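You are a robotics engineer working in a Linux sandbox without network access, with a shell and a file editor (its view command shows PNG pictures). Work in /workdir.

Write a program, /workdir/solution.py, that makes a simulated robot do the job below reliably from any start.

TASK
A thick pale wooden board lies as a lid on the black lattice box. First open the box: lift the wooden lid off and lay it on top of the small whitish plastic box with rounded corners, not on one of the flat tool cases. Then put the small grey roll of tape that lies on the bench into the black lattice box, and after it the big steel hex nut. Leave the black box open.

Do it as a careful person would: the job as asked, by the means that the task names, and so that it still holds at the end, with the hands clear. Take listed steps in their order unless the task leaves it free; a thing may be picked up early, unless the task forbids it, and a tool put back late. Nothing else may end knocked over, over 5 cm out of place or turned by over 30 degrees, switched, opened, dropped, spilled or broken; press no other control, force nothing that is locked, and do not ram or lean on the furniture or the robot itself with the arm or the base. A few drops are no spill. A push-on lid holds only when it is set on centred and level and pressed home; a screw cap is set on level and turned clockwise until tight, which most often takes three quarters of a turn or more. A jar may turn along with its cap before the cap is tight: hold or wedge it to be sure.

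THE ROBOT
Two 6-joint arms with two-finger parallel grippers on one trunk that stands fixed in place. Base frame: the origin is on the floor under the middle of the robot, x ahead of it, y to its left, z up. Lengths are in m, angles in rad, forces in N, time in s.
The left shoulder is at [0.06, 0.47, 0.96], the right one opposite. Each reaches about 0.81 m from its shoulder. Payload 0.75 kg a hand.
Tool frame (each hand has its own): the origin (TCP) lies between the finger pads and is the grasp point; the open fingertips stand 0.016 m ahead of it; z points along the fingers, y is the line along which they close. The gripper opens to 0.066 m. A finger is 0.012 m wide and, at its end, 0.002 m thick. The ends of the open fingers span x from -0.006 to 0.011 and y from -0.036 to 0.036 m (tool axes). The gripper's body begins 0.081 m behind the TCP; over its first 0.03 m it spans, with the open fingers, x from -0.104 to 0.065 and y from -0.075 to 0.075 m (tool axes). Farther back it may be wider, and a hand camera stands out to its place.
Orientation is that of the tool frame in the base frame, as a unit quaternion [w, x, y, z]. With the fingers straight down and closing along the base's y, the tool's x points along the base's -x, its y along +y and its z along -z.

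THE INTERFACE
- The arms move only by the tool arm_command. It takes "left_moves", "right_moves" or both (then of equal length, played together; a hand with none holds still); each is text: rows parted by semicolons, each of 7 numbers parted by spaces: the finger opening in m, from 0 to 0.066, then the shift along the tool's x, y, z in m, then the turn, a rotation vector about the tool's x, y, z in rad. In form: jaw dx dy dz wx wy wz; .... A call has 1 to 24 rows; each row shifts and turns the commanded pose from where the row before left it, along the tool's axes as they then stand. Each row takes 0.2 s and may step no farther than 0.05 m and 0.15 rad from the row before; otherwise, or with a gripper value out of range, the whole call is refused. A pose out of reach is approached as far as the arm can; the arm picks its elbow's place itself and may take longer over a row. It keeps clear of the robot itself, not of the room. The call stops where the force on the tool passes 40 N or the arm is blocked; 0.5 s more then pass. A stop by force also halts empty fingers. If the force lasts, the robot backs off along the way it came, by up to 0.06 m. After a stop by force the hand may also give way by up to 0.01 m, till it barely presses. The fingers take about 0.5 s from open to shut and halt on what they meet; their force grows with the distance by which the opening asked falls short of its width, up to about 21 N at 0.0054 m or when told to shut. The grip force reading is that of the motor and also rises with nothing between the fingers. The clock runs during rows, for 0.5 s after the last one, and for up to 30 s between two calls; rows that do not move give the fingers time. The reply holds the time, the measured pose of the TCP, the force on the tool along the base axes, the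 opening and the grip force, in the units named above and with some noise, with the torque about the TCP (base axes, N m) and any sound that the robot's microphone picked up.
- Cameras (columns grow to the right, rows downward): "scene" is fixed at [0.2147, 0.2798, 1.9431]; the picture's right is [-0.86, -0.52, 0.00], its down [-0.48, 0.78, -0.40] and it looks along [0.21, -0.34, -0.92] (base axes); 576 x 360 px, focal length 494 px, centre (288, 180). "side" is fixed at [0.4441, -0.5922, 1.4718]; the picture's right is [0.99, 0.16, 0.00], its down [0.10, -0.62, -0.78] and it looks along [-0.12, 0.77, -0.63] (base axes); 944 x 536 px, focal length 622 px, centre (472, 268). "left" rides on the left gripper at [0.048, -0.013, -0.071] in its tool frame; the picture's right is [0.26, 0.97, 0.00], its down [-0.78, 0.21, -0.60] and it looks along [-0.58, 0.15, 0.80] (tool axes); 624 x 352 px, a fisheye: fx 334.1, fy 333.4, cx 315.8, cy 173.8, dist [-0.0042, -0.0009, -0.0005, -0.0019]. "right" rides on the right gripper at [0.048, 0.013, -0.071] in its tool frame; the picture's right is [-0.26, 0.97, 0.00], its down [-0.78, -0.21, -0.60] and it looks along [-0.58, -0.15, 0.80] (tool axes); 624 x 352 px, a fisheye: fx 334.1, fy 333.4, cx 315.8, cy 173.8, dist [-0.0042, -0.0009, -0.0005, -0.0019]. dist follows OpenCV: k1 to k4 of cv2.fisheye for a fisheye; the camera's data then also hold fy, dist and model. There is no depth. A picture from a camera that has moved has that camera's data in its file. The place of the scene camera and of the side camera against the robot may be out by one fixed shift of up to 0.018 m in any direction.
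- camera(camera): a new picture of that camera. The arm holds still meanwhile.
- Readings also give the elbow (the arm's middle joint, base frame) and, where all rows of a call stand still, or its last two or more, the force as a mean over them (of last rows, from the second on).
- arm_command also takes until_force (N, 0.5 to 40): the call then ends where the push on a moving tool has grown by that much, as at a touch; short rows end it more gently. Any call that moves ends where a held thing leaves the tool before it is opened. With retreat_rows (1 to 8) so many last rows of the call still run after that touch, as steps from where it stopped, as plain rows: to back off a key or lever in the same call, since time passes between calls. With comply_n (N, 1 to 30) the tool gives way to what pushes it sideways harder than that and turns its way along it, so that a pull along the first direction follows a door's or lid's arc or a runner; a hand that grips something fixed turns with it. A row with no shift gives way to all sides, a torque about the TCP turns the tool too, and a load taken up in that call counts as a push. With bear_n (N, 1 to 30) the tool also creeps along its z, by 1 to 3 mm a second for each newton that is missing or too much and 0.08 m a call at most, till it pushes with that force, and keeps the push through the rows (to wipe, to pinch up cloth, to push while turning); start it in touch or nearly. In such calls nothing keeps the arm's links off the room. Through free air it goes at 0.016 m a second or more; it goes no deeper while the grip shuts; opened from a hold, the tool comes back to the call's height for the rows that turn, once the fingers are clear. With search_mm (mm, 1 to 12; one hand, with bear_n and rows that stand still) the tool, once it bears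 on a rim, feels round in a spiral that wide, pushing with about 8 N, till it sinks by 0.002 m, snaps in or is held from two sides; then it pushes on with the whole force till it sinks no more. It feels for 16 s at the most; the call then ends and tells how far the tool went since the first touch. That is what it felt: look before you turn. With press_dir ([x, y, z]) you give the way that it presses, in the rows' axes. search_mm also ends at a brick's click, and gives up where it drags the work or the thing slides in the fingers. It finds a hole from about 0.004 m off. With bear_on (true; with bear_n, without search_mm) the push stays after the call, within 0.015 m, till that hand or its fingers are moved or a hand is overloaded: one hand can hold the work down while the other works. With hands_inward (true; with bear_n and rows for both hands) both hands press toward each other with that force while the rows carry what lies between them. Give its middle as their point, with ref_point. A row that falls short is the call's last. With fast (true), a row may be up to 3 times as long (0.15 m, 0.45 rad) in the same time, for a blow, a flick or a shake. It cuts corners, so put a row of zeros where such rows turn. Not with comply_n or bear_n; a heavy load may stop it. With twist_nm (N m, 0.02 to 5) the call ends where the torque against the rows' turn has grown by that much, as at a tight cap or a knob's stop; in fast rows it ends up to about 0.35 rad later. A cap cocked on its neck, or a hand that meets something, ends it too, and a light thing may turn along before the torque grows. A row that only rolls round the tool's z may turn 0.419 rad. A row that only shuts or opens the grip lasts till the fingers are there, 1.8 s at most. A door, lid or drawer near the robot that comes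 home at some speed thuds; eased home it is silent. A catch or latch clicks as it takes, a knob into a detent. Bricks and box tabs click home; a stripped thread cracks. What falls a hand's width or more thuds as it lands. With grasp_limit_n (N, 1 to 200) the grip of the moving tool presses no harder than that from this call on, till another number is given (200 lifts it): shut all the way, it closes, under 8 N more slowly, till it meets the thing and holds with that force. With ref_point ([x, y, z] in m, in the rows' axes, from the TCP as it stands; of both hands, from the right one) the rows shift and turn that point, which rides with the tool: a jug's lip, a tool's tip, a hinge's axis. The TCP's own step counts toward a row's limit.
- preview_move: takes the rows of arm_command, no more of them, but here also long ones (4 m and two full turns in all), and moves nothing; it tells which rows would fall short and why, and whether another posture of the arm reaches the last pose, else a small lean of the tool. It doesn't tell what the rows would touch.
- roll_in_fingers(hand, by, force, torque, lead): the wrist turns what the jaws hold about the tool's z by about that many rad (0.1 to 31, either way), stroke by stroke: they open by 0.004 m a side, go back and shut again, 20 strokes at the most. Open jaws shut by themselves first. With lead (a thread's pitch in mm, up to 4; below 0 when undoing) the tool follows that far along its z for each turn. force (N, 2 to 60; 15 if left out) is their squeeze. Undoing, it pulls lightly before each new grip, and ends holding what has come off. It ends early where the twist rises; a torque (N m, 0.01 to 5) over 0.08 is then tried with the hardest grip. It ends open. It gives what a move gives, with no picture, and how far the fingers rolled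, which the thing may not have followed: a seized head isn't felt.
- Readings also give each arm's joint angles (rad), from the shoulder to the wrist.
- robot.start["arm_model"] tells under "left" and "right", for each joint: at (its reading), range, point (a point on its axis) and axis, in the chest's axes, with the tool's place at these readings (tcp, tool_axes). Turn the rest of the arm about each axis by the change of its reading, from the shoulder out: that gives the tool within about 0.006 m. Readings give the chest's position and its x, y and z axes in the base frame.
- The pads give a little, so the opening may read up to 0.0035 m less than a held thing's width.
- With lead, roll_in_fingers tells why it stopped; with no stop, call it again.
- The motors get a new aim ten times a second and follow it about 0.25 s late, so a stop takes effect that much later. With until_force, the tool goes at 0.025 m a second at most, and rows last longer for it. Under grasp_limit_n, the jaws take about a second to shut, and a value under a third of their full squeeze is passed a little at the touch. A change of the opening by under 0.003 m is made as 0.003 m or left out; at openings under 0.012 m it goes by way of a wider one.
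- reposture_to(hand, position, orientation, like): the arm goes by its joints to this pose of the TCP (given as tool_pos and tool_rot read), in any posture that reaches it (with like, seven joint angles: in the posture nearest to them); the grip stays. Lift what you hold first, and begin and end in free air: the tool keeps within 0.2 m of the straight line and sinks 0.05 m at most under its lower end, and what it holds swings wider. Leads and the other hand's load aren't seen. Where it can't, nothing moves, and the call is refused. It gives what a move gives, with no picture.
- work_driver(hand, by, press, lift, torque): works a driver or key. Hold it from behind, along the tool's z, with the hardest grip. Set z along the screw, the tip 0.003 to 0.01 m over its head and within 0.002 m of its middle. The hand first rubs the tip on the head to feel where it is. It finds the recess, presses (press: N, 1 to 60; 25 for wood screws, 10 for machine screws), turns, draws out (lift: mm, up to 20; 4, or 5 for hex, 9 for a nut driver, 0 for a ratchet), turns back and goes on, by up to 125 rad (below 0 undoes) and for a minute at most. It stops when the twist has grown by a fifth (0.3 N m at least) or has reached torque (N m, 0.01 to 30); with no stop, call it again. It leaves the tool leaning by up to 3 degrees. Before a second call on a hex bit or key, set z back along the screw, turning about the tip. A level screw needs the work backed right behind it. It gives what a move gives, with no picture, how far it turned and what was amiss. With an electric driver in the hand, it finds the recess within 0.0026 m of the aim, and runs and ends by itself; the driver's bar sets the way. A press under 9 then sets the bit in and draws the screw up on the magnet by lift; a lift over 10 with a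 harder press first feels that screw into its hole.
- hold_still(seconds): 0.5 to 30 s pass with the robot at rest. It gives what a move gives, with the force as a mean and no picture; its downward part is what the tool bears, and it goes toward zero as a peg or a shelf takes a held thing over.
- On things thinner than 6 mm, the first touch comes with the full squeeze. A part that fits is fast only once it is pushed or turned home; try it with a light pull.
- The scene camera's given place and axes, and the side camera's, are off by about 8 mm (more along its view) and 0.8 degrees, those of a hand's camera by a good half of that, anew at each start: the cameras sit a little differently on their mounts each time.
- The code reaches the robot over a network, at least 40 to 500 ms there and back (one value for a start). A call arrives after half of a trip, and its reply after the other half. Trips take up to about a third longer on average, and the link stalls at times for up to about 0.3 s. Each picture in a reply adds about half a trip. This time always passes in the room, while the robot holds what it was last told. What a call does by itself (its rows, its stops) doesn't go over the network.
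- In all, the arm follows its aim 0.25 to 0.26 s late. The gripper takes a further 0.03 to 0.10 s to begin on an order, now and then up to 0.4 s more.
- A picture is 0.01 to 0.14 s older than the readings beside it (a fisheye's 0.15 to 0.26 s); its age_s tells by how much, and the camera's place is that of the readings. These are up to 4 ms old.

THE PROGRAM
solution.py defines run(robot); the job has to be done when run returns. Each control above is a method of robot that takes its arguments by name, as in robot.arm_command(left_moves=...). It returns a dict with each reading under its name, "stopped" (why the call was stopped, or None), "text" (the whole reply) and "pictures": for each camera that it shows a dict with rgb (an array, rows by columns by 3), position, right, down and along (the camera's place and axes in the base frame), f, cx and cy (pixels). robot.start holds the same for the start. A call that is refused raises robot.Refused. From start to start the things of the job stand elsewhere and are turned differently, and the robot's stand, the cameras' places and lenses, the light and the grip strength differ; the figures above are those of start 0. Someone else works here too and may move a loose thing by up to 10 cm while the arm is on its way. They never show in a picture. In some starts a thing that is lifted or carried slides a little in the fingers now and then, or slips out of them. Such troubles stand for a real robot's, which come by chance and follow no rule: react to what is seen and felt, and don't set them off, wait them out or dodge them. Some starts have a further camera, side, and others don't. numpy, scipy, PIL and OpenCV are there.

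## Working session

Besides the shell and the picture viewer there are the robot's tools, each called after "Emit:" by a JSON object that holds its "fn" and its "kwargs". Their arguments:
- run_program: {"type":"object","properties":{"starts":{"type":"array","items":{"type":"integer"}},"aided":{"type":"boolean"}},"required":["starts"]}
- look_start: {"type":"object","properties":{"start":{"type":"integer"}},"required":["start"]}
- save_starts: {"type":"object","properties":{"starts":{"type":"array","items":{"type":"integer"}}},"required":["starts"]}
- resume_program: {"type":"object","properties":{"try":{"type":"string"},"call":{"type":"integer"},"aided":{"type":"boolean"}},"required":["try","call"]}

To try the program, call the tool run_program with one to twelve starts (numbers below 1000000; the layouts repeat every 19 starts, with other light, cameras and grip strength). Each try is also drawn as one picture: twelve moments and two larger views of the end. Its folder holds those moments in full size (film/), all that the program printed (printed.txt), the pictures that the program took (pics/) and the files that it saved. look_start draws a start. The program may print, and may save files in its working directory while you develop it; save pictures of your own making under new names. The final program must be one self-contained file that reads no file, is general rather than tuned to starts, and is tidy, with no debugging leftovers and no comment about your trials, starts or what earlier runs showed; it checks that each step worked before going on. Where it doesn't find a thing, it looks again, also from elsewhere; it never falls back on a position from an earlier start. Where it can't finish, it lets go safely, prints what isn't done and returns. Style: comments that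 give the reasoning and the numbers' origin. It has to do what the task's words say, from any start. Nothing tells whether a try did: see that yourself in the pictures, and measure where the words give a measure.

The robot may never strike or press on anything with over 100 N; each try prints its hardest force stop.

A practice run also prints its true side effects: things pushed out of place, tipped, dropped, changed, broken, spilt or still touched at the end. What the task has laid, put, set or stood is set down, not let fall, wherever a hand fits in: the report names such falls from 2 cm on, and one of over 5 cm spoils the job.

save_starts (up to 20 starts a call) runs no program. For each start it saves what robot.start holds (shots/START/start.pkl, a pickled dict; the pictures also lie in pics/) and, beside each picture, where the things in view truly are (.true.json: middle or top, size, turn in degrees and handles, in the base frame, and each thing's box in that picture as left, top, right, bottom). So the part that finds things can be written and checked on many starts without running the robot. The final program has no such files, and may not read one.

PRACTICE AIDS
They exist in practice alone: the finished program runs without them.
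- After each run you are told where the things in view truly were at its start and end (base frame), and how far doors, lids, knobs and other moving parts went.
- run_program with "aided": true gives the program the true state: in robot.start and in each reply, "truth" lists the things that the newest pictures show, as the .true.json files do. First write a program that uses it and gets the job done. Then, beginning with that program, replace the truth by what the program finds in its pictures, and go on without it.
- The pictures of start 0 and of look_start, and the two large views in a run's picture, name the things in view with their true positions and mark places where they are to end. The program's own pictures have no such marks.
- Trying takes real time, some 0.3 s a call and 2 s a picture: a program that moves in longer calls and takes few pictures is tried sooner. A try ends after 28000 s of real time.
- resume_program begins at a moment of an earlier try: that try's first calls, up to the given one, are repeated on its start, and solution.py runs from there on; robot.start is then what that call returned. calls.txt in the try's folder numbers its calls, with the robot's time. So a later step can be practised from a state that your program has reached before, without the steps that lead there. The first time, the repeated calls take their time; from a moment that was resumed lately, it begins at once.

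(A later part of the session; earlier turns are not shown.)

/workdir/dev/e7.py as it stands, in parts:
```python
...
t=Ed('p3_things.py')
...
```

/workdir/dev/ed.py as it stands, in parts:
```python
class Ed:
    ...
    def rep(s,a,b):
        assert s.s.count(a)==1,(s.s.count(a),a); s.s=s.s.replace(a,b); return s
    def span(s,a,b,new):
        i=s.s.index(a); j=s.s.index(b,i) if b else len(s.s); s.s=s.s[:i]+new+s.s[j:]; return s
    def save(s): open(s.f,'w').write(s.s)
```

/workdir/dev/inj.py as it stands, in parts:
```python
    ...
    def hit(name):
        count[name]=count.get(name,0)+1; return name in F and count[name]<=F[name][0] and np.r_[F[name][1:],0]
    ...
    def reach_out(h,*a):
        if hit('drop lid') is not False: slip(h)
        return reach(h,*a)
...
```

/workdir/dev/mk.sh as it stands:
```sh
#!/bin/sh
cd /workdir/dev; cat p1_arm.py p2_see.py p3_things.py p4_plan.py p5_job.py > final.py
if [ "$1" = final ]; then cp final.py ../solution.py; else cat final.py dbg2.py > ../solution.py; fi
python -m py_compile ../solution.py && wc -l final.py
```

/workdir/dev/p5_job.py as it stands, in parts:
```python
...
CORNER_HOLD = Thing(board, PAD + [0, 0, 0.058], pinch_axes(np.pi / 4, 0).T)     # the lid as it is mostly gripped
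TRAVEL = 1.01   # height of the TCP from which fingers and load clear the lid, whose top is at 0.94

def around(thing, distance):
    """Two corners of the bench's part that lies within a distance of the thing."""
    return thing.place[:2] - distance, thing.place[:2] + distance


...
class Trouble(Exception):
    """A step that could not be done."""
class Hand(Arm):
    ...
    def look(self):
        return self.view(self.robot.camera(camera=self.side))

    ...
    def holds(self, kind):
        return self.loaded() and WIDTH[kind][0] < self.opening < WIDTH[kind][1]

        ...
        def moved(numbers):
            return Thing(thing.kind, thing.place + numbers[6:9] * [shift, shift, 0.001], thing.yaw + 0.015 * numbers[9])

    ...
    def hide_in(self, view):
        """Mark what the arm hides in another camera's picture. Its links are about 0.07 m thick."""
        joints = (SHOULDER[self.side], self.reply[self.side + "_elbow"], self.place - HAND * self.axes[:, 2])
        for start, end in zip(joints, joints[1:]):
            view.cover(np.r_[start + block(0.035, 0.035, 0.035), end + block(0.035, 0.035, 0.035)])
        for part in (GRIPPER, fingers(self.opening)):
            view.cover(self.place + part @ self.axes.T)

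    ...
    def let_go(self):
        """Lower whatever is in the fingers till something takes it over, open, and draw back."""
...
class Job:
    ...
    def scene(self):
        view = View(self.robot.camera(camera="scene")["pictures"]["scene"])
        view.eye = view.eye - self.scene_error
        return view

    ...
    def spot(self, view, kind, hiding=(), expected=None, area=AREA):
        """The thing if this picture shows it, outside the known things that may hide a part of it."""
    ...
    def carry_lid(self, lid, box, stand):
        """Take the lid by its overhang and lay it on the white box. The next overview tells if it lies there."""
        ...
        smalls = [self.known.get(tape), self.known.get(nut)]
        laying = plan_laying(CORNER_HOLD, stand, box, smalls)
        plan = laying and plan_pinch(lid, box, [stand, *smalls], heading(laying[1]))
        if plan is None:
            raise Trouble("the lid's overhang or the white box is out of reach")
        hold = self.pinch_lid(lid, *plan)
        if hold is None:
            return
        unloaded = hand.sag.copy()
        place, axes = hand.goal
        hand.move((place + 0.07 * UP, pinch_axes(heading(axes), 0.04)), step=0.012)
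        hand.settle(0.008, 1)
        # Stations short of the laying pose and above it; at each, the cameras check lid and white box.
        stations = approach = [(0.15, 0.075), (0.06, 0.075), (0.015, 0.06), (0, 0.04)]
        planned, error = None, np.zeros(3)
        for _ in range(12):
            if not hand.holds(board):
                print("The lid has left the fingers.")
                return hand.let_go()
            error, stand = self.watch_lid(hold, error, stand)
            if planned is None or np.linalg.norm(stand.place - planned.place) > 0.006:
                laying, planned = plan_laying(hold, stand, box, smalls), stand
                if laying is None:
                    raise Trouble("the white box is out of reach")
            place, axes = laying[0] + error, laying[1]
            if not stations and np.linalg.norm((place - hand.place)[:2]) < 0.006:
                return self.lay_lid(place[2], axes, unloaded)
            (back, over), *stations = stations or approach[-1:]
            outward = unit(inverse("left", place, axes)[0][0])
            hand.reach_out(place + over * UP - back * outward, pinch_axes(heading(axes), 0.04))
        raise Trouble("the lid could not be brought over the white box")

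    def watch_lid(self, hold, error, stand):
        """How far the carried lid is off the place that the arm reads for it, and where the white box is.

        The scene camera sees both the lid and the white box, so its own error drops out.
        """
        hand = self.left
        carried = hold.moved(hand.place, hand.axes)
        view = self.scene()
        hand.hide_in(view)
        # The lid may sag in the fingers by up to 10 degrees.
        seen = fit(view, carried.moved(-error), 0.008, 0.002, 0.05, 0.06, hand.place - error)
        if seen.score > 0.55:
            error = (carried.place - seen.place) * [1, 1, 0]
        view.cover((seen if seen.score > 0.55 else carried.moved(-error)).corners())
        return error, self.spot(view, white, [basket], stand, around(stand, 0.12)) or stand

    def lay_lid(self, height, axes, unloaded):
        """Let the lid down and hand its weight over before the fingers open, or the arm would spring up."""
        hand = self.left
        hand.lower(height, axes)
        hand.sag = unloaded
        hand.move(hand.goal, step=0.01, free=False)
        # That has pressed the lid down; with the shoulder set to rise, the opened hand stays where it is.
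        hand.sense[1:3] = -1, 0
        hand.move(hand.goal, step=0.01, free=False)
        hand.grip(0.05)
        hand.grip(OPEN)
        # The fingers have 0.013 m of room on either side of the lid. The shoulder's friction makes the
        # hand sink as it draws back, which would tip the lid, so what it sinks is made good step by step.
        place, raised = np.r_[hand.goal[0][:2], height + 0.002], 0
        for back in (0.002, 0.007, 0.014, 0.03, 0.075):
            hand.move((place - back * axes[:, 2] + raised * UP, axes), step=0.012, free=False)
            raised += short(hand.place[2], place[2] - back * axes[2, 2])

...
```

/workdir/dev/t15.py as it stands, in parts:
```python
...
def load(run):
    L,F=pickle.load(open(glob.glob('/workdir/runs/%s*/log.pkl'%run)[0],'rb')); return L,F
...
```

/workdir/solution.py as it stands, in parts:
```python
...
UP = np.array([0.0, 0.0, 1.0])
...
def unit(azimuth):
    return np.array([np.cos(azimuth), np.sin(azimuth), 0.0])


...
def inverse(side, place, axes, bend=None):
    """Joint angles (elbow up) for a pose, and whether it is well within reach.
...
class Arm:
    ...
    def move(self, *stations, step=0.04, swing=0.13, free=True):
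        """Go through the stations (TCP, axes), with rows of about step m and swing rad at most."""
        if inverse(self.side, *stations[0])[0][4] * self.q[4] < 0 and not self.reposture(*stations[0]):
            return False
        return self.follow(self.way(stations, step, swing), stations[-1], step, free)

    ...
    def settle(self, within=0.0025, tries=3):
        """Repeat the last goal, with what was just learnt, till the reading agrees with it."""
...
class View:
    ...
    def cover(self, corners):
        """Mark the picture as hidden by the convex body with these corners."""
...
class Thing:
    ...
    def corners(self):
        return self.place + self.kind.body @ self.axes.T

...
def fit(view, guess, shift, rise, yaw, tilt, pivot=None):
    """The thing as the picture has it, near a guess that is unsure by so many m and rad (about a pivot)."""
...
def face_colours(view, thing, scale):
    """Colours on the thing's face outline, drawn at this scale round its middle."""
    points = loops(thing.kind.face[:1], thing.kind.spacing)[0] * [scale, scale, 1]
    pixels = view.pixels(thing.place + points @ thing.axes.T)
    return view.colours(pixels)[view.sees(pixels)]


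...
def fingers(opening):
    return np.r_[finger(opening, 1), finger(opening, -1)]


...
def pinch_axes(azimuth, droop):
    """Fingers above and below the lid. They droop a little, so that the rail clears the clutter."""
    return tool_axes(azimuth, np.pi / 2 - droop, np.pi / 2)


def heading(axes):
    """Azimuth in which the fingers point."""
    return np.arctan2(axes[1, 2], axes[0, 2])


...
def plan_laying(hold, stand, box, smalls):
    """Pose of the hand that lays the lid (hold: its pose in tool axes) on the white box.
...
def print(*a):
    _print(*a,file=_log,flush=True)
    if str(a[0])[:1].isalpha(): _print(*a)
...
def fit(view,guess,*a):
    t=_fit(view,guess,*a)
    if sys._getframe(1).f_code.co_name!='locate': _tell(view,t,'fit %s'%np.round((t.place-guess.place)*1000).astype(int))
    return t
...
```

```bash
cd /workdir/dev; cat faults.py; echo ------; cat inj.py; echo -----; cat ed.py; cat s.py
```

```text
FAULTS=[((.459,-.217),{'white':(3,.05,.06),'drop tape':(1,0,0)}),
((.408,-.162),{'white':(4,.08,0),'drop nut':(1,0,0),'tape':(1,.02,.015)}),
((.455,-.223),{'lid':(1,-.03,0),'dropin tape':(1,0,0),'nut':(1,.0,.06)}),
((.458,-.156),{'white':(3,-.07,.03),'basket':(1,.04,.0),'drop tape':(1,0,0)}),
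((.543,-.051),{'pinch':(1,-.03,.02),'tape':(1,-.05,.05),'dropin nut':(1,0,0)}),
((.502,-.117),{'drop lid':(1,0,0),'basket':(1,-.02,.06)}),
((.506,-.143),{'white':(5,0,.06),'drop tape':(1,0,0),'drop nut':(1,0,0)}),
((.548,-.225),{'basket':(1,-.03,-.02),'dropin tape':(1,0,0)}),
((.435,-.149),{'white':(3,.09,-.03),'nut':(1,.02,-.015),'drop tape':(1,0,0)})]
------

import os
_PLAN=FAULTS
_run2=run
def run(robot):
    T={t['name']:t for t in robot.start['truth']}; w=np.array(T['screw assortment box']['centre'][:2])
    F=min(_PLAN,key=lambda f:np.linalg.norm(w-f[0]))[1]; _print('FAULTS',F); count={}
    def hit(name):
        count[name]=count.get(name,0)+1; return name in F and count[name]<=F[name][0] and np.r_[F[name][1:],0]
    O={k:getattr(Job,k) for k in('carry_lid','watch_lid','pick','set_in','align_scene','spot','pinch_lid')}; rise=Hand.rise; reach=Arm.reach_out
    def slip(h):
        print('SLIP injected at',h.place); j=h.jaw; h.grip(min(h.opening+.015,.066)); h.grip(0)
    def carry_lid(s,lid,box,stand):
        v=hit('white'); 
        if v is not False: stand=s.known[white]=stand.moved(v)
        return O['carry_lid'](s,lid,box,stand)
    def watch_lid(s,hold,error,stand):
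        e,t=O['watch_lid'](s,hold,error,stand)
        if hit('white') is not False: t=s.known[white]=stand
        return e,t
    def pick(s,view,thing):
        v=hit(thing.kind.name)
        r=O['pick'](s,view,thing if v is False else thing.moved(v))
        if r and hit('drop '+thing.kind.name) is not False: slip(s.left)
        return r
    def set_in(s,box,*a):
        v=hit('basket')
        if v is not False: box=s.known[basket]=box.moved(v)
        return O['set_in'](s,box,*a)
    def check_box(s,box,hold,f=Job.check_box):
        if hit('dropin '+hold.kind.name) is not False: slip(s.left)
        return f(s,box,hold)
    def align_scene(s,lid):
        v=hit('lid'); return O['align_scene'](s,lid if v is False else lid.moved(v))
    def pinch_lid(s,lid,place,*a):
        v=hit('pinch'); return O['pinch_lid'](s,*((lid,place) if v is False else (lid.moved(v),place+v)),*a)
    def reach_out(h,*a):
        if hit('drop lid') is not False: slip(h)
        return reach(h,*a)
    for f in(carry_lid,watch_lid,pick,set_in,align_scene,check_box,pinch_lid): setattr(Job,f.__name__,f)
    Arm.reach_out=reach_out
    _run2(robot)
-----
class Ed:
    def __init__(s,f): s.f='/workdir/dev/'+f; s.s=open(s.f).read()
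    def rep(s,a,b):
        assert s.s.count(a)==1,(s.s.count(a),a); s.s=s.s.replace(a,b); return s
    def span(s,a,b,new):
        i=s.s.index(a); j=s.s.index(b,i) if b else len(s.s); s.s=s.s[:i]+new+s.s[j:]; return s
    def save(s): open(s.f,'w').write(s.s)
# short summary of runs: python s.py 026
import glob,sys,re
for d in sorted(glob.glob('/workdir/runs/%s*'%sys.argv[1])):
    L=open(d+'/log.txt').read().splitlines(); print('==',d.split('/')[-1],len(L))
    for l in L:
        if re.search(r'^[A-Za-z]|EXTRA|None|Error|grip 0 ',l) : print('   ',l[:170])
```

```bash
cd /workdir/dev; python - <<'E'
from ed import Ed
Ed('p5_job.py').span('''        unloaded = hand.sag.copy()
        place, axes = hand.goal
''','''    def lay_lid(''','''        unloaded = hand.sag.copy()
        lifted = hand.goal[0] + 0.07 * UP, pinch_axes(heading(hand.goal[1]), 0.04)
        hand.move(lifted, step=0.012)
        hand.settle(0.008, 1)

        def go_to(back, over):
            outward = unit(inverse("left", place, axes)[0][0])
            hand.reach_out(place + over * UP - back * outward, pinch_axes(heading(axes), 0.04))

        stations, planned, error, gone_back = STATIONS, None, np.zeros(3), False
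        for _ in range(16):
            if not hand.holds(board):
                print("The lid has left the fingers.")
                return hand.let_go()
            error, seen = self.watch_lid(hold, error, stand)
            stand = seen or stand
            if planned is None or np.linalg.norm(stand.place - planned.place) > 0.006:
                laying, planned = plan_laying(hold, stand, box, smalls), stand
                if laying is None:
                    raise Trouble("the white box is out of reach")
            place, axes = laying[0] + error, laying[1]
            if len(stations) < 3 and not (seen or gone_back or self.is_ahead(stand.moved(error), hold)):
                # Someone may have moved the white box. Back over the black box, the lid no longer hides it.
                go_to(*STATIONS[0])
                hand.move(lifted, step=0.02)
                stations, gone_back = STATIONS, True
            elif stations or np.linalg.norm((place - hand.place)[:2]) > 0.006:
                station, *stations = stations or STATIONS[-1:]
                go_to(*station)
            else:
                return self.lay_lid(place[2], axes, unloaded)
        raise Trouble("the lid could not be brought over the white box")

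    def watch_lid(self, hold, error, stand):
        """How far the carried lid is off the place that the arm reads for it, and the white box if it shows.

        The scene camera sees both the lid and the white box, so its own error drops out.
        """
        hand = self.left
        carried = hold.moved(hand.place, hand.axes)
        view = self.scene()
        hand.hide_in(view)
        # The lid may sag in the fingers by up to 10 degrees.
        seen = fit(view, carried.moved(-error), 0.008, 0.002, 0.05, 0.06, hand.place - error)
        if seen.score > 0.55:
            error = (carried.place - seen.place) * [1, 1, 0]
        view.cover((seen if seen.score > 0.55 else carried.moved(-error)).corners())
        return error, self.spot(view, white, [basket], stand, around(stand, 0.12))

    def is_ahead(self, stand, hold):
        """False if the hand's camera looks under the carried lid at the white box's place and misses it there."""
        view = self.left.look()
        view.cover(hold.moved(self.left.place, self.left.axes).corners())
        seen, colours = fit(view, stand, 0.006, 0.004, 0.04, 0.02), face_colours(view, stand, 0.8)
        if seen.share < 0.15 or len(colours) < 5:
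            return True
        # In the lid's shade its chroma is up to a sixth of its lightness; that of bench and cartons is a third.
        return seen.score > 0.5 and np.percentile(np.hypot(*colours.T[1:]) / colours[:, 0], 80) < 0.22

''').rep('''TRAVEL = 1.01 ''','''# The lid halts so far short of its place on the white box, and so far above it, for the cameras to check both.
STATIONS = [(0.15, 0.075), (0.06, 0.075), (0.015, 0.06), (0, 0.04)]
TRAVEL = 1.01 ''').save()
Ed('inj.py').rep("if hit('white') is not False: t=s.known[white]=stand","if hit('white') is not False: s.known[white]=stand; t=stand if count['white']<4 else None").save()
E
cat > faults.py <<'E'
FAULTS=[((.459,-.217),{'white':(7,.05,.06)}),
((.408,-.162),{'white':(7,.08,0)}),
((.455,-.223),{'white':(7,-.03,.03)}),
((.458,-.156),{'white':(7,-.07,.03)}),
((.543,-.051),{'white':(7,-.04,.02)}),
((.502,-.117),{'white':(7,0,.05)}),
((.506,-.143),{'white':(7,0,.06)}),
((.548,-.225),{'white':(7,-.03,.04)}),
((.435,-.149),{'white':(7,.09,-.03)})]
E
python - <<'E'
from ed import Ed
# the false place is given up as soon as the hand has gone back
Ed('inj.py').rep("""        e,t=O['watch_lid'](s,hold,error,stand)
        if hit('white') is not False: s.known[white]=stand; t=stand if count['white']<4 else None""","""        e,t=O['watch_lid'](s,hold,error,stand)
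        if not sys._getframe(1).f_locals['gone_back']: s.known[white]=stand; t=None""").rep("def carry_lid(s,lid,box,stand):\n        v=hit('white'); ","def carry_lid(s,lid,box,stand):\n        v=hit('white') if 'white' not in count else False").save()
E
./mk.sh; cat faults.py inj.py >> ../solution.py; python -m py_compile ../solution.py; ls ../runs | grep ^033; python - <<'E'
import pickle
for s in range(19):
    try:
        import json,glob
        f=glob.glob('/workdir/shots/%d/pics/*scene.true.json'%s)[0]; T=json.load(open(f)); T=T if isinstance(T,list) else T.get('things',T)
        print(s,[ (t['centre'][:2]) for t in T if t['name']=='screw assortment box'],end='; ')
    except Exception as e: print(s,e)
E
```

```text
1445 final.py
033_start114
033_start115
033_start116
033_start117
033_start118
033_start120
033_start121
033_start205
033_start208
0 [[0.459, -0.217]]; 1 [[0.408, -0.162]]; 2 [[0.455, -0.223]]; 3 [[0.458, -0.156]]; 4 [[0.543, -0.051]]; 5 [[0.513, 0.002]]; 6 [[0.502, -0.117]]; 7 [[0.506, -0.143]]; 8 [[0.471, -0.209]]; 9 [[0.5, 0.009]]; 10 [[0.464, -0.171]]; 11 [[0.494, -0.009]]; 12 [[0.445, -0.032]]; 13 [[0.524, -0.092]]; 14 [[0.387, -0.143]]; 15 [[0.548, -0.225]]; 16 [[0.454, -0.052]]; 17 [[0.407, -0.174]]; 18 [[0.435, -0.149]]; 
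```

Emit:
{"fn": "run_program", "kwargs": {"starts": [114,115,117,120,205,208], "aided": true}}

```text
start 114: the program ran to its end; ended at 274 s after 128 calls; force stops 3, the hardest at 40 N; side effects: none; picture: runs/035_start114/film.png
truly, at the start (base frame, m): shelf board middle [0.52, 0.13, 0.92], turned 90.0 degrees; screw assortment box middle [0.459, -0.217, 0.855], turned -176.0 degrees; tape roll middle [0.39, 0.0, 0.827], turned 0.0 degrees; plastic basket middle [0.52, 0.13, 0.855], turned 0.0 degrees; hex nut middle [0.473, 0.012, 0.816], turned -152.0 degrees; bundled rag middle [0.359, -0.08, 0.827], turned 0.0 degrees; screwdriver middle [0.334, -0.211, 0.821], turned 80.0 degrees; bundled rain hat middle [0.502, 0.712, 0.856], turned 20.0 degrees; work glove middle [0.427, 0.483, 0.852], turned 100.0 degrees; work glove middle [0.408, 0.478, 0.824], turned 70.0 degrees; parts list sheet middle [0.42, 0.97, 0.81], its own corners [[0.327, 0.835, 0.81], [0.527, 0.845, 0.81], [0.513, 1.105, 0.81], [0.313, 1.095, 0.81]], 100% lying open; pump guide sheet middle [0.351, 0.214, 0.81], its own corners [[0.296, 0.12, 0.81], [0.416, 0.127, 0.81], [0.405, 0.307, 0.81], [0.285, 0.3, 0.811]], 100% lying open; bottle middle [0.67, 0.83, 0.875], turned 0.0 degrees; cardboard box middle [0.435, -0.45, 0.91], turned 2.0 degrees; box middle [0.61, 0.99, 0.89], turned 5.0 degrees
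truly, at the end (base frame, m): shelf board middle [0.45, -0.206, 0.92], turned 58.0 degrees; screw assortment box middle [0.459, -0.216, 0.855], turned -176.0 degrees; tape roll middle [0.471, 0.123, 0.831], turned -83.0 degrees; plastic basket middle [0.518, 0.13, 0.855], turned 0.0 degrees; hex nut middle [0.57, 0.121, 0.82], turned 168.0 degrees; cardboard box middle [0.435, -0.45, 0.91], turned 2.0 degrees; work glove middle [0.427, 0.483, 0.852], turned 100.0 degrees; work glove middle [0.408, 0.478, 0.824], turned 70.0 degrees; shopping bag middle [0.51, -0.705, 0.974]; hex bolt middle [0.348, 0.342, 0.817], turned 30.0 degrees; bundled rain hat middle [0.502, 0.712, 0.856], turned 20.0 degrees
FAULTS {'white': (7, 0.05, 0.06)}
left arm stopped: stopped in row 4 (left hand): the force on the tool passed its limit at 40 N (the readings are from after the stop); the commanded pose is now the measured one
left arm stopped: stopped in row 5 (left hand): the force on the tool passed its limit at 40 N (the readings are from after the stop); the commanded pose is now the measured one
left arm stopped: stopped in row 5 (left hand): the force on the tool passed its limit at 40 N (the readings are from after the stop); the commanded pose is now the measured one
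Done: the lid lies on the white box, the tape and the nut in the black box.

start 115: the program ran to its end; ended at 186 s after 82 calls; force stops 1, the hardest at 40 N; side effects: shelf board tipped; screwdriver x1 was pushed out of place; shelf board is still touched; picture: runs/035_start115/film.png
truly, at the start (base frame, m): shelf board middle [0.496, 0.167, 0.92], turned 89.0 degrees; screw assortment box middle [0.408, -0.162, 0.855], turned -176.0 degrees; tape roll middle [0.34, 0.05, 0.827], turned 0.0 degrees; plastic basket middle [0.496, 0.167, 0.855], turned -1.0 degrees; hex nut middle [0.269, 0.086, 0.816], turned 119.0 degrees; pump guide sheet middle [0.301, 0.264, 0.81], its own corners [[0.246, 0.17, 0.81], [0.366, 0.177, 0.81], [0.355, 0.357, 0.81], [0.235, 0.35, 0.811]], 100% lying open; screwdriver middle [0.284, -0.161, 0.821], turned 80.0 degrees; bundled rag middle [0.309, -0.03, 0.827], turned 0.0 degrees; hex bolt middle [0.298, 0.392, 0.817], turned 30.0 degrees; work glove middle [0.499, 0.328, 0.824], turned 92.0 degrees; cardboard box middle [0.385, -0.4, 0.91], turned 2.0 degrees; heater guide sheet middle [0.67, -0.12, 0.97], its own corners [[0.769, -0.212, 0.97], [0.781, -0.043, 0.97], [0.571, -0.028, 0.97], [0.559, -0.197, 0.97]], 100% lying open; work glove middle [0.377, 0.533, 0.852], turned 100.0 degrees; work glove middle [0.358, 0.528, 0.824], turned 70.0 degrees; screwdriver middle [0.71, 0.088, 0.821], turned -81.0 degrees
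truly, at the end (base frame, m): shelf board middle [0.278, 0.01, 0.853], turned 35.0 degrees; screw assortment box middle [0.408, -0.162, 0.855], turned -176.0 degrees; tape roll middle [0.374, 0.051, 0.827], turned 3.0 degrees; plastic basket middle [0.495, 0.167, 0.855], turned -1.0 degrees; hex nut middle [0.261, 0.109, 0.816], turned -124.0 degrees; cardboard box middle [0.385, -0.4, 0.91], turned 2.0 degrees; work glove middle [0.377, 0.533, 0.852], turned 100.0 degrees; shopping bag middle [0.46, -0.655, 0.974]; work glove middle [0.358, 0.528, 0.824], turned 70.0 degrees; hex bolt middle [0.298, 0.392, 0.817], turned 30.0 degrees; bundled rain hat middle [0.452, 0.762, 0.856], turned 20.0 degrees; box middle [0.34, -0.835, 0.852], turned 6.0 degrees; pump guide sheet middle [0.301, 0.264, 0.81], its own corners [[0.246, 0.17, 0.81], [0.366, 0.177, 0.81], [0.355, 0.357, 0.81], [0.235, 0.35, 0.811]], 100% lying open
FAULTS {'white': (7, 0.08, 0)}
left arm stopped: stopped in row 5 (left hand): the force on the tool passed its limit at 40 N (the readings are from after the stop); the commanded pose is now the measured one
Gave up, as the board is not to be seen. Not done: lay the lid on the white box; put the tape into the black box; put the nut into the black box; see that the lid has stayed on the white box.

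start 117: the program ran to its end; ended at 319 s after 128 calls; force stops 0; side effects: plastic basket x1 was pushed out of place; picture: runs/035_start117/film.png
truly, at the start (base frame, m): shelf board middle [0.481, 0.127, 0.92], turned -168.0 degrees; screw assortment box middle [0.458, -0.156, 0.855], turned -107.0 degrees; tape roll middle [0.34, 0.05, 0.827], turned 0.0 degrees; plastic basket middle [0.481, 0.127, 0.855], turned 102.0 degrees; hex nut middle [0.329, 0.154, 0.816], turned 177.0 degrees; screwdriver middle [0.284, -0.161, 0.821], turned 80.0 degrees; bundled rag middle [0.309, -0.03, 0.827], turned 0.0 degrees; pump guide sheet middle [0.301, 0.264, 0.81], its own corners [[0.246, 0.17, 0.81], [0.366, 0.177, 0.81], [0.355, 0.357, 0.81], [0.235, 0.35, 0.811]], 100% lying open; cardboard box middle [0.385, -0.4, 0.91], turned 2.0 degrees; hex bolt middle [0.298, 0.392, 0.817], turned 30.0 degrees; heater guide sheet middle [0.67, -0.12, 0.97], its own corners [[0.769, -0.212, 0.97], [0.781, -0.043, 0.97], [0.571, -0.028, 0.97], [0.559, -0.197, 0.97]], 100% lying open; work glove middle [0.499, 0.328, 0.824], turned 92.0 degrees; cardboard box middle [0.67, -0.12, 0.89], turned 0.0 degrees
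truly, at the end (base frame, m): shelf board middle [0.442, -0.146, 0.92], turned -97.0 degrees; screw assortment box middle [0.458, -0.156, 0.855], turned -107.0 degrees; tape roll middle [0.477, 0.119, 0.831], turned 110.0 degrees; plastic basket middle [0.493, 0.072, 0.855], turned 119.0 degrees; hex nut middle [0.515, 0.032, 0.82], turned 167.0 degrees; work glove middle [0.377, 0.533, 0.852], turned 100.0 degrees; cardboard box middle [0.385, -0.4, 0.91], turned 2.0 degrees; work glove middle [0.358, 0.528, 0.824], turned 70.0 degrees; shopping bag middle [0.46, -0.655, 0.974]; hex bolt middle [0.298, 0.392, 0.817], turned 30.0 degrees; bundled rain hat middle [0.452, 0.762, 0.856], turned 20.0 degrees; pump guide sheet middle [0.301, 0.264, 0.81], its own corners [[0.246, 0.17, 0.81], [0.366, 0.177, 0.81], [0.355, 0.357, 0.81], [0.235, 0.35, 0.811]], 100% lying open; box middle [0.34, -0.835, 0.852], turned 6.0 degrees
FAULTS {'white': (7, -0.07, 0.03)}
Done: the lid lies on the white box, the tape and the nut in the black box.

start 120: the program ran to its end; ended at 207 s after 87 calls; force stops 1, the hardest at 40 N; side effects: shelf board tipped; shelf board on the floor; screwdriver x1 was pushed out of place; picture: runs/035_start120/film.png
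truly, at the start (base frame, m): shelf board middle [0.536, 0.118, 0.92], turned 2.0 degrees; screw assortment box middle [0.502, -0.117, 0.855], turned -92.0 degrees; tape roll middle [0.39, 0.05, 0.827], turned 0.0 degrees; plastic basket middle [0.536, 0.118, 0.855], turned -88.0 degrees; hex nut middle [0.311, 0.128, 0.816], turned 68.0 degrees; screwdriver middle [0.334, -0.161, 0.821], turned 80.0 degrees; bundled rag middle [0.359, -0.03, 0.827], turned 0.0 degrees; pump guide sheet middle [0.351, 0.264, 0.81], its own corners [[0.296, 0.17, 0.81], [0.416, 0.177, 0.81], [0.405, 0.357, 0.81], [0.285, 0.35, 0.811]], 100% lying open; hex bolt middle [0.348, 0.392, 0.817], turned 30.0 degrees; cardboard box middle [0.435, -0.4, 0.91], turned 2.0 degrees; work glove middle [0.549, 0.328, 0.824], turned 92.0 degrees; work glove middle [0.427, 0.533, 0.852], turned 100.0 degrees; work glove middle [0.408, 0.528, 0.824], turned 70.0 degrees
truly, at the end (base frame, m): shelf board middle [0.222, -0.109, 0.063], turned 160.0 degrees; screw assortment box middle [0.506, -0.115, 0.855], turned -91.0 degrees; tape roll middle [0.39, 0.05, 0.827], turned 0.0 degrees; plastic basket middle [0.536, 0.119, 0.855], turned -88.0 degrees; hex nut middle [0.311, 0.128, 0.816], turned 68.0 degrees; work glove middle [0.427, 0.533, 0.852], turned 100.0 degrees; cardboard box middle [0.435, -0.4, 0.91], turned 2.0 degrees; work glove middle [0.408, 0.528, 0.824], turned 70.0 degrees; shopping bag middle [0.51, -0.655, 0.974]; hex bolt middle [0.348, 0.392, 0.817], turned 30.0 degrees; bundled rain hat middle [0.502, 0.762, 0.856], turned 20.0 degrees
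FAULTS {'white': (7, 0, 0.05)}
left arm stopped: stopped in row 5 (left hand): the force on the tool passed its limit at 40 N (the readings are from after the stop); the commanded pose is now the measured one
Gave up, as the board is not to be seen. Not done: lay the lid on the white box; put the tape into the black box; put the nut into the black box; see that the lid has stayed on the white box.

start 205: the program ran to its end; ended at 281 s after 138 calls; force stops 3, the hardest at 40 N; side effects: none; picture: runs/035_start205/film.png
truly, at the start (base frame, m): shelf board middle [0.57, 0.13, 0.92], turned 90.0 degrees; screw assortment box middle [0.548, -0.225, 0.855], turned 149.0 degrees; tape roll middle [0.44, 0.0, 0.827], turned 0.0 degrees; plastic basket middle [0.57, 0.13, 0.855], turned 0.0 degrees; hex nut middle [0.415, 0.064, 0.816], turned -160.0 degrees; bundled rag middle [0.409, -0.08, 0.827], turned 0.0 degrees; screwdriver middle [0.384, -0.211, 0.821], turned 80.0 degrees; pump guide sheet middle [0.401, 0.214, 0.81], its own corners [[0.346, 0.12, 0.81], [0.466, 0.127, 0.81], [0.455, 0.307, 0.81], [0.335, 0.3, 0.811]], 100% lying open; hex bolt middle [0.398, 0.342, 0.817], turned 30.0 degrees; work glove middle [0.599, 0.278, 0.824], turned 92.0 degrees; work glove middle [0.477, 0.483, 0.852], turned 100.0 degrees; cardboard box middle [0.485, -0.45, 0.91], turned 2.0 degrees; work glove middle [0.458, 0.478, 0.824], turned 70.0 degrees
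truly, at the end (base frame, m): shelf board middle [0.522, -0.207, 0.92], turned 74.0 degrees; screw assortment box middle [0.548, -0.225, 0.855], turned 149.0 degrees; tape roll middle [0.603, 0.138, 0.831], turned 44.0 degrees; plastic basket middle [0.569, 0.13, 0.855], turned 0.0 degrees; hex nut middle [0.518, 0.13, 0.82], turned 32.0 degrees; cardboard box middle [0.485, -0.45, 0.91], turned 2.0 degrees; work glove middle [0.477, 0.483, 0.852], turned 100.0 degrees; work glove middle [0.458, 0.478, 0.824], turned 70.0 degrees; hex bolt middle [0.398, 0.342, 0.817], turned 30.0 degrees; shopping bag middle [0.56, -0.705, 0.974]
FAULTS {'white': (7, -0.03, 0.04)}
left arm stopped: stopped in row 5 (left hand): the force on the tool passed its limit at 40 N (the readings are from after the stop); the commanded pose is now the measured one
left arm stopped: stopped in row 6 (left hand): the force on the tool passed its limit at 40 N (the readings are from after the stop); the commanded pose is now the measured one
left arm stopped: stopped in row 5 (left hand): the force on the tool passed its limit at 40 N (the readings are from after the stop); the commanded pose is now the measured one
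Done: the lid lies on the white box, the tape and the nut in the black box.

start 208: the program ran to its end; ended at 275 s after 113 calls; force stops 4, the hardest at 40 N; side effects: shelf board tipped; shelf board was dropped, not set down; shelf board was let fall 9 cm into its place; picture: runs/035_start208/film.png
truly, at the start (base frame, m): shelf board middle [0.47, 0.13, 0.92], turned 90.0 degrees; screw assortment box middle [0.435, -0.149, 0.855], turned 82.0 degrees; tape roll middle [0.34, 0.0, 0.827], turned 0.0 degrees; plastic basket middle [0.47, 0.13, 0.855], turned 0.0 degrees; hex nut middle [0.279, 0.094, 0.816], turned -120.0 degrees; bundled rag middle [0.309, -0.08, 0.827], turned 0.0 degrees; pump guide sheet middle [0.301, 0.214, 0.81], its own corners [[0.246, 0.12, 0.81], [0.366, 0.127, 0.81], [0.355, 0.307, 0.81], [0.235, 0.3, 0.811]], 100% lying open; screwdriver middle [0.284, -0.211, 0.821], turned 80.0 degrees; hex bolt middle [0.298, 0.342, 0.817], turned 30.0 degrees; work glove middle [0.499, 0.278, 0.824], turned 92.0 degrees; work glove middle [0.377, 0.483, 0.852], turned 100.0 degrees; work glove middle [0.358, 0.478, 0.824], turned 70.0 degrees; heater guide sheet middle [0.67, -0.17, 0.97], its own corners [[0.769, -0.262, 0.97], [0.781, -0.093, 0.97], [0.571, -0.078, 0.97], [0.559, -0.247, 0.97]], 100% lying open; cardboard box middle [0.385, -0.45, 0.91], turned 2.0 degrees
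truly, at the end (base frame, m): shelf board middle [0.514, -0.155, 0.88], turned 86.0 degrees; screw assortment box middle [0.407, -0.146, 0.855], turned 83.0 degrees; tape roll middle [0.34, 0.0, 0.827], turned 0.0 degrees; plastic basket middle [0.467, 0.13, 0.855], turned 0.0 degrees; hex nut middle [0.279, 0.094, 0.816], turned -120.0 degrees; cardboard box middle [0.385, -0.45, 0.91], turned 2.0 degrees; work glove middle [0.377, 0.483, 0.852], turned 100.0 degrees; work glove middle [0.358, 0.478, 0.824], turned 70.0 degrees; shopping bag middle [0.46, -0.705, 0.974]; bundled rain hat middle [0.452, 0.712, 0.856], turned 20.0 degrees; hex bolt middle [0.298, 0.342, 0.817], turned 30.0 degrees
FAULTS {'white': (7, 0.09, -0.03)}
left arm stopped: stopped in row 4 (left hand): the force on the tool passed its limit at 40 N (the readings are from after the stop); the commanded pose is now the measured one
left arm stopped: stopped in row 5 (left hand): the force on the tool passed its limit at 40 N (the readings are from after the stop); the commanded pose is now the measured one
left arm stopped: stopped in row 5 (left hand): the force on the tool passed its limit at 40 N (the readings are from after the stop); the commanded pose is now the measured one
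left arm stopped: stopped in row 8 (left hand): the force on the tool passed its limit at 40 N (the readings are from after the stop); the commanded pose is now the measured one
Gave up, as the board is not to be seen. Not done: lay the lid on the white box; put the tape into the black box; put the nut into the black box; see that the lid has stayed on the white box.
```

```bash
cd /workdir/runs; for s in 115 120 117; do echo == $s; awk '/grip 0 /{f=1} f' 035_start$s/log.txt | grep -v locate | cut -c1-190 | head -42; done
```

```text
== 115
  81.8 grip 0 [362 147 921] opening 0.0408 force 32.7
  84.6 carry_lid l [361 146 975] err [ -1  -1 -15] rot 2.4 F [  1   1 -19] jaw 0.0398 q2 1.80
  86.0 carry_lid l [361 147 990] err [-1  0  0] rot 0.2 F [  6 -18 -18] jaw 0.0398 q2 1.81
  [35] scene watch_lid board [415 173 988]/88/2
      fit [5 2 0] board [417 175 988] yaw 88 tilt 2 score 0.86 share 0.88 true err [2 2 0] yaw -0
  93.2 carry_lid l [342  31 985] err [ -6   0 -10] rot 2.3 F [ -1   2 -24] jaw 0.0398 q2 2.20
  94.4 carry_lid l [347  32 994] err [ 0  0 -1] rot 0.4 F [  0   0 -23] jaw 0.0398 q2 2.19
  [38] scene watch_lid board [375 -25 992]/2/3
      fit [-5 -3 -1] board [376 -18 991] yaw 2 tilt 3 score 0.86 share 0.90 true err [ 1  7 -1] yaw -0
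  97.7 carry_lid l [ 372    1 1035] err [ 0  1 -1] rot 0.5 F [ -5   7 -15] jaw 0.0398 q2 2.00
  99.9 carry_lid l [ 377   -4 1003] err [0 0 8] rot 0.9 F [-5  7 -1] jaw 0.0398 q2 2.00
 102.7 carry_lid l [ 400  -33 1047] err [1 0 2] rot 0.7 F [-10  13 -12] jaw 0.0398 q2 1.80
 104.8 carry_lid l [407 -39 990] err [ 1  0 -4] rot 0.5 F [-8  9 -1] jaw 0.0398 q2 1.80
  [43] scene watch_lid board [434 -95 987]/2/3
      fit [-1  0  0] board [434 -88 987] yaw 2 tilt 3 score 0.81 share 0.90 true err [0 7 0] yaw 0
  [44] left is_ahead
      fit [-14  -6   0] white box [ 476 -158  855] yaw 4 tilt 1 score 0.32 share 0.46 true err [68  4  0] yaw 0
  EXTRA stopped in row 5 (left hand) the force on the tool passed its limit at 40 N (the readings are from after the stop); the commanded pose is now the measured one
left arm stopped: stopped in row 5 (left hand): the force on the tool passed its limit at 40 N (the readings are from after the stop); the commanded pose is now the measured one
 107.6 carry_lid l [396 -24 954] err [0 0 0] rot 0.0 F [-11  15  -4] jaw 0.0398 q2 1.88
 114.3 carry_lid l [ 361  146 1008] err [ 0 -1 18] rot 4.8 F [  2  -5 -19] jaw 0.0398 q2 1.77
  [48] scene watch_lid board [ 415  173 1003]/90/6
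      fit [7 3 0] board [ 416  175 1004] yaw 89 tilt 5 score 0.85 share 0.88 true err [1 2 1] yaw -1
 121.4 carry_lid l [287  41 991] err [-3  1 -4] rot 1.2 F [ -2   1 -26] jaw 0.0398 q2 2.34
  [50] scene watch_lid board [311 -16 988]/-2/3
      fit [-4 -3  0] board [313 -11 988] yaw -1 tilt 3 score 0.85 share 0.90 true err [2 5 0] yaw 1
 124.7 carry_lid l [ 312    8 1026] err [ 1  1 -1] rot 0.3 F [ -2   4 -20] jaw 0.0398 q2 2.16
 126.7 carry_lid l [ 316    6 1012] err [ 1  1 16] rot 2.0 F [-7 14 -2] jaw 0.0398 q2 2.16
 129.2 carry_lid l [ 335  -26 1046] err [0 0 1] rot 0.5 F [ -5   9 -14] jaw 0.0398 q2 1.98
 131.6 carry_lid l [340 -34 992] err [ 0 -1 -2] rot 0.6 F [-11  14  -3] jaw 0.0398 q2 1.98
  [55] scene watch_lid board [364 -92 988]/-1/3
      fit [-3  2 -2] board [365 -84 987] yaw -1 tilt 4 score 0.78 share 0.90 true err [ 1  8 -1] yaw 0
 134.8 carry_lid l [ 363  -67 1040] err [ 2  1 -1] rot 0.3 F [ -4  11 -14] jaw 0.0398 q2 1.77
 137.3 carry_lid l [368 -75 982] err [ 2 -1  1] rot 0.3 F [-10  16  -2] jaw 0.0398 q2 1.77
  [58] scene watch_lid board [ 392 -132  979]/-1/3
      fit [-1  0 -1] board [ 392 -124  979] yaw -1 tilt 3 score 0.81 share 0.90 true err [0 8 0] yaw 0
 139.6 carry_lid l [374 -87 999] err [ 1 -1  4] rot 0.6 F [ -9  14 -10] jaw 0.0398 q2 1.70
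 141.6 carry_lid l [377 -88 959] err [1 0 1] rot 0.4 F [-8 14 -2] jaw 0.0398 q2 1.69
  [61] scene watch_lid board [ 401 -146  956]/0/3
      fit [ 0  0 -1] board [ 401 -138  956] yaw -0 tilt 3 score 0.83 share 0.90 true err [0 8 0] yaw -0
 144.8 lay_lid   l [377 -90 935] err [ 1 -3 15] rot 2.0 F [-10  16   1] jaw 0.0398 q2 1.68
 145.9 lay_lid   l [377 -91 934] err [ 2 -4 14] rot 2.3 F [-9 17  1] jaw 0.0398 q2 1.67
== 120
  87.0 grip 0 [484 236 921] opening 0.0407 force 32.4
  90.0 carry_lid l [481 239 969] err [ -2   2 -21] rot 3.2 F [  3   2 -24] jaw 0.04 q2 2.27
  91.5 carry_lid l [482 236 992] err [-1 -1  2] rot 0.3 F [  3   0 -23] jaw 0.04 q2 2.27
  [34] scene watch_lid board [528 194 990]/3/2 black box [536 119 855]/-88/0
      fit [ 4 -3  0] board [526 191 989] yaw 2 tilt 3 score 0.84 share 0.83 true err [-2 -3 -1] yaw -1
  97.8 carry_lid l [347  93 992] err [ 2  3 -3] rot 1.2 F [  1  -1 -26] jaw 0.04 q2 2.37
  [36] scene watch_lid board [401  57 988]/11/3
      fit [0 1 0] board [396  56 990] yaw 10 tilt 3 score 0.85 share 0.86 true err [-5 -1  2] yaw -1
 101.3 carry_lid l [ 364   54 1027] err [-1 -1 -1] rot 0.4 F [ -7   7 -13] jaw 0.04 q2 2.19
 103.3 carry_lid l [367  48 993] err [ 0 -1 -2] rot 0.3 F [-2  6  0] jaw 0.04 q2 2.19
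 106.0 carry_lid l [ 384   15 1030] err [-1  0 -1] rot 0.5 F [ -4   8 -13] jaw 0.04 q2 2.01
 108.1 carry_lid l [388  10 997] err [-1 -1  1] rot 0.4 F [-2  3  0] jaw 0.04 q2 2.01
  [41] scene watch_lid board [442 -26 994]/10/3
      fit [-1  0  0] board [435 -28 995] yaw 9 tilt 2 score 0.84 share 0.87 true err [-7 -2  1] yaw -1
  [42] left is_ahead board [442 -26 993]/10/3
      fit [ 0 -8  7] white box [492 -74 862] yaw 86 tilt 1 score 0.32 share 0.49 true err [-10  43   7] yaw -2
  EXTRA stopped in row 5 (left hand) the force on the tool passed its limit at 40 N (the readings are from after the stop); the commanded pose is now the measured one
left arm stopped: stopped in row 5 (left hand): the force on the tool passed its limit at 40 N (the readings are from after the stop); the commanded pose is now the measured one
 111.2 carry_lid l [378  32 965] err [0 0 0] rot 0.0 F [-8 14 -3] jaw 0.04 q2 2.11
 116.1 carry_lid l [ 482  231 1010] err [-1 -5 21] rot 3.8 F [  1   0 -23] jaw 0.04 q2 2.25
  [45] scene watch_lid board [ 528  190 1012]/2/1
      fit [ 1 -2 -1] board [ 526  186 1011] yaw 1 tilt 3 score 0.85 share 0.83 true err [-2 -4 -1] yaw -1
 120.1 carry_lid l [ 508  228 1021] err [0 1 2] rot 0.4 F [ -3   1 -14] jaw 0.04 q2 2.14
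 129.2 carry_lid l [ 364   55 1004] err [ 2 -2 10] rot 1.1 F [-3 12 -1] jaw 0.04 q2 2.13
 130.7 carry_lid l [ 364   56 1005] err [ 0 -2  6] rot 1.4 F [-1  4 -8] jaw 0.04 q2 2.13
 132.3 carry_lid l [363  52 993] err [ 0 -2  1] rot 0.6 F [-4 12  0] jaw 0.04 q2 2.12
 133.8 carry_lid l [361  53 994] err [ 0 -3  7] rot 1.3 F [ 4 -7 -7] jaw 0.04 q2 2.13
 135.3 carry_lid l [364  54 990] err [0 0 1] rot 0.4 F [ -1   0 -12] jaw 0.04 q2 2.13
  [53] scene watch_lid board [425  30 987]/23/3
      fit [0 2 1] board [420  27 989] yaw 22 tilt 2 score 0.88 share 0.87 true err [-5 -3  2] yaw -1
 138.9 carry_lid l [ 380   19 1030] err [1 2 0] rot 0.5 F [ -4   9 -12] jaw 0.04 q2 1.94
 141.0 carry_lid l [382  13 996] err [1 1 1] rot 0.1 F [-3  7 -2] jaw 0.04 q2 1.94
 143.9 carry_lid l [ 396  -20 1041] err [1 0 1] rot 0.4 F [ -4  10 -12] jaw 0.04 q2 1.75
 146.1 carry_lid l [395 -29 990] err [-2 -1 -3] rot 0.6 F [-5 13 -3] jaw 0.04 q2 1.75
  [58] scene watch_lid board [457 -53 986]/23/4
      fit [-2  1  1] board [449 -54 988] yaw 22 tilt 2 score 0.84 share 0.88 true err [-8 -1  2] yaw -1
 149.2 carry_lid l [ 402  -49 1021] err [ 0 -2  2] rot 0.4 F [ -5  10 -10] jaw 0.04 q2 1.63
 151.2 carry_lid l [408 -50 978] err [ 2  1 -1] rot 0.3 F [-7 15 -2] jaw 0.04 q2 1.63
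 153.5 carry_lid l [ 415  -69 1007] err [ 0 -1  2] rot 0.4 F [ -5  13 -10] jaw 0.04 q2 1.52
 155.4 carry_lid l [416 -71 979] err [0 0 1] rot 0.4 F [-6 14 -3] jaw 0.04 q2 1.52
  [63] scene watch_lid board [479 -95 976]/23/3
      fit [0 0 1] board [471 -97 978] yaw 22 tilt 2 score 0.86 share 0.89 true err [-8 -2  2] yaw -1
== 117
  87.1 grip 0 [467 264 922] opening 0.041 force 32.8
  90.0 carry_lid l [465 267 976] err [ -2   3 -14] rot 2.3 F [  1  -1 -19] jaw 0.0398 q2 1.66
  91.5 carry_lid l [467 264 990] err [-1 -1  0] rot 0.4 F [  0   0 -19] jaw 0.0398 q2 1.65
  [35] scene watch_lid board [461 203 988]/-167/2
      fit [ 0 -4 -1] board [459 203 987] yaw 12 tilt 3 score 0.87 share 0.89 true err [-2  0 -1] yaw -1
 102.0 carry_lid l [298  65 985] err [  2   9 -10] rot 3.2 F [  1   0 -20] jaw 0.0398 q2 2.13
 103.3 carry_lid l [297  60 992] err [ 1  4 -3] rot 1.8 F [  1   1 -19] jaw 0.0398 q2 2.12
  [39] scene watch_lid board [355  42 989]/-86/5 black box [457  96 855]/127/0
      fit [ 4  4 -1] board [356  46 988] yaw 94 tilt 5 score 0.85 share 0.91 true err [ 1  4 -1] yaw 0
 107.0 carry_lid l [ 300   16 1040] err [-1  1 -1] rot 0.2 F [ -2   7 -14] jaw 0.0398 q2 1.92
 109.2 carry_lid l [299   8 996] err [-2  0  1] rot 0.2 F [-1  7 -4] jaw 0.0398 q2 1.92
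 112.1 carry_lid l [ 303  -31 1044] err [-2 -2 -1] rot 0.6 F [ -2  10 -13] jaw 0.0398 q2 1.72
 114.4 carry_lid l [306 -38 996] err [-1 -1  1] rot 0.3 F [-2  7 -3] jaw 0.0398 q2 1.71
  [44] scene watch_lid board [364 -57 994]/-87/4
      fit [ 0  3 -2] board [364 -51 992] yaw 93 tilt 4 score 0.80 share 0.91 true err [ 0  6 -2] yaw -0
  [45] left is_ahead
      fit [12 -3  3] white box [ 395 -121  858] yaw 71 tilt 1 score 0.55 share 0.37 true err [-63  35   3] yaw -2
 118.2 carry_lid l [294  50 995] err [1 1 0] rot 0.4 F [  3 -17 -18] jaw 0.0398 q2 2.10
 127.2 carry_lid l [463 266 983] err [-5  2 -7] rot 3.5 F [ -1  -1 -18] jaw 0.0398 q2 1.63
  [49] scene watch_lid board [448 209 977]/-178/6 black box [493  91 855]/112/0
      fit [-12  -3  -2] board [446 210 977] yaw 3 tilt 7 score 0.87 share 0.90 true err [-2  1  0] yaw 1
 137.6 carry_lid l [355  23 985] err [  1   5 -10] rot 1.4 F [  0   1 -21] jaw 0.0398 q2 1.94
 138.9 carry_lid l [355  18 993] err [ 1  0 -2] rot 0.5 F [  0  -1 -20] jaw 0.0398 q2 1.92
  [53] scene watch_lid board [409  -8 990]/-96/4 black box [494  72 855]/120/0
      fit [ 6 -4 -2] board [408  -3 988] yaw 85 tilt 5 score 0.83 share 0.91 true err [-1  5 -2] yaw 1
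 142.5 carry_lid l [ 363  -17 1038] err [-2  0 -3] rot 0.6 F [ -2   3 -14] jaw 0.0406 q2 1.73
 144.6 carry_lid l [362 -25 998] err [-2 -1  2] rot 0.3 F [-4 17 -4] jaw 0.0406 q2 1.72
 147.6 carry_lid l [ 368  -58 1049] err [-4 -2  0] rot 0.8 F [ -3  10 -13] jaw 0.0406 q2 1.53
 149.9 carry_lid l [374 -63 990] err [-1  0 -3] rot 0.6 F [-5 19 -3] jaw 0.0406 q2 1.53
  [58] scene watch_lid board [429 -89 984]/-95/8
      fit [ 2  2 -6] board [428 -82 981] yaw 85 tilt 8 score 0.84 share 0.92 true err [-1  7 -3] yaw 0
 153.1 carry_lid l [ 379  -84 1028] err [ 0 -2  1] rot 0.2 F [ -4  12 -12] jaw 0.0406 q2 1.39
 155.2 carry_lid l [382 -87 982] err [1 2 2] rot 0.5 F [-2 10 -3] jaw 0.0406 q2 1.39
 157.4 carry_lid l [ 386 -105 1015] err [1 1 0] rot 0.4 F [ -5  16 -10] jaw 0.0406 q2 1.26
 159.3 carry_lid l [ 384 -110  975] err [-2 -1 -4] rot 0.2 F [-2 12 -3] jaw 0.0406 q2 1.26
  [63] scene watch_lid board [ 439 -136  969]/-96/8
      fit [-1  1 -6] board [ 437 -128  967] yaw 85 tilt 8 score 0.88 share 0.92 true err [-2  8 -2] yaw 1
 162.3 carry_lid l [ 386 -121  998] err [-2  1 -7] rot 0.7 F [ -4  12 -13] jaw 0.0406 q2 1.17
 164.2 carry_lid l [ 389 -122  966] err [ 0 -1  5] rot 0.6 F [-3 10 -2] jaw 0.0406 q2 1.17
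  [66] scene watch_lid board [ 445 -148  960]/-95/8
      fit [ 0  1 -6] board [ 443 -139  958] yaw 85 tilt 8 score 0.88 share 0.92 true err [-2  9 -2] yaw 0
 167.6 lay_lid   l [ 390 -123  934] err [ 2 -2 14] rot 1.7 F [-7 22  3] jaw 0.0398 q2 1.16
```

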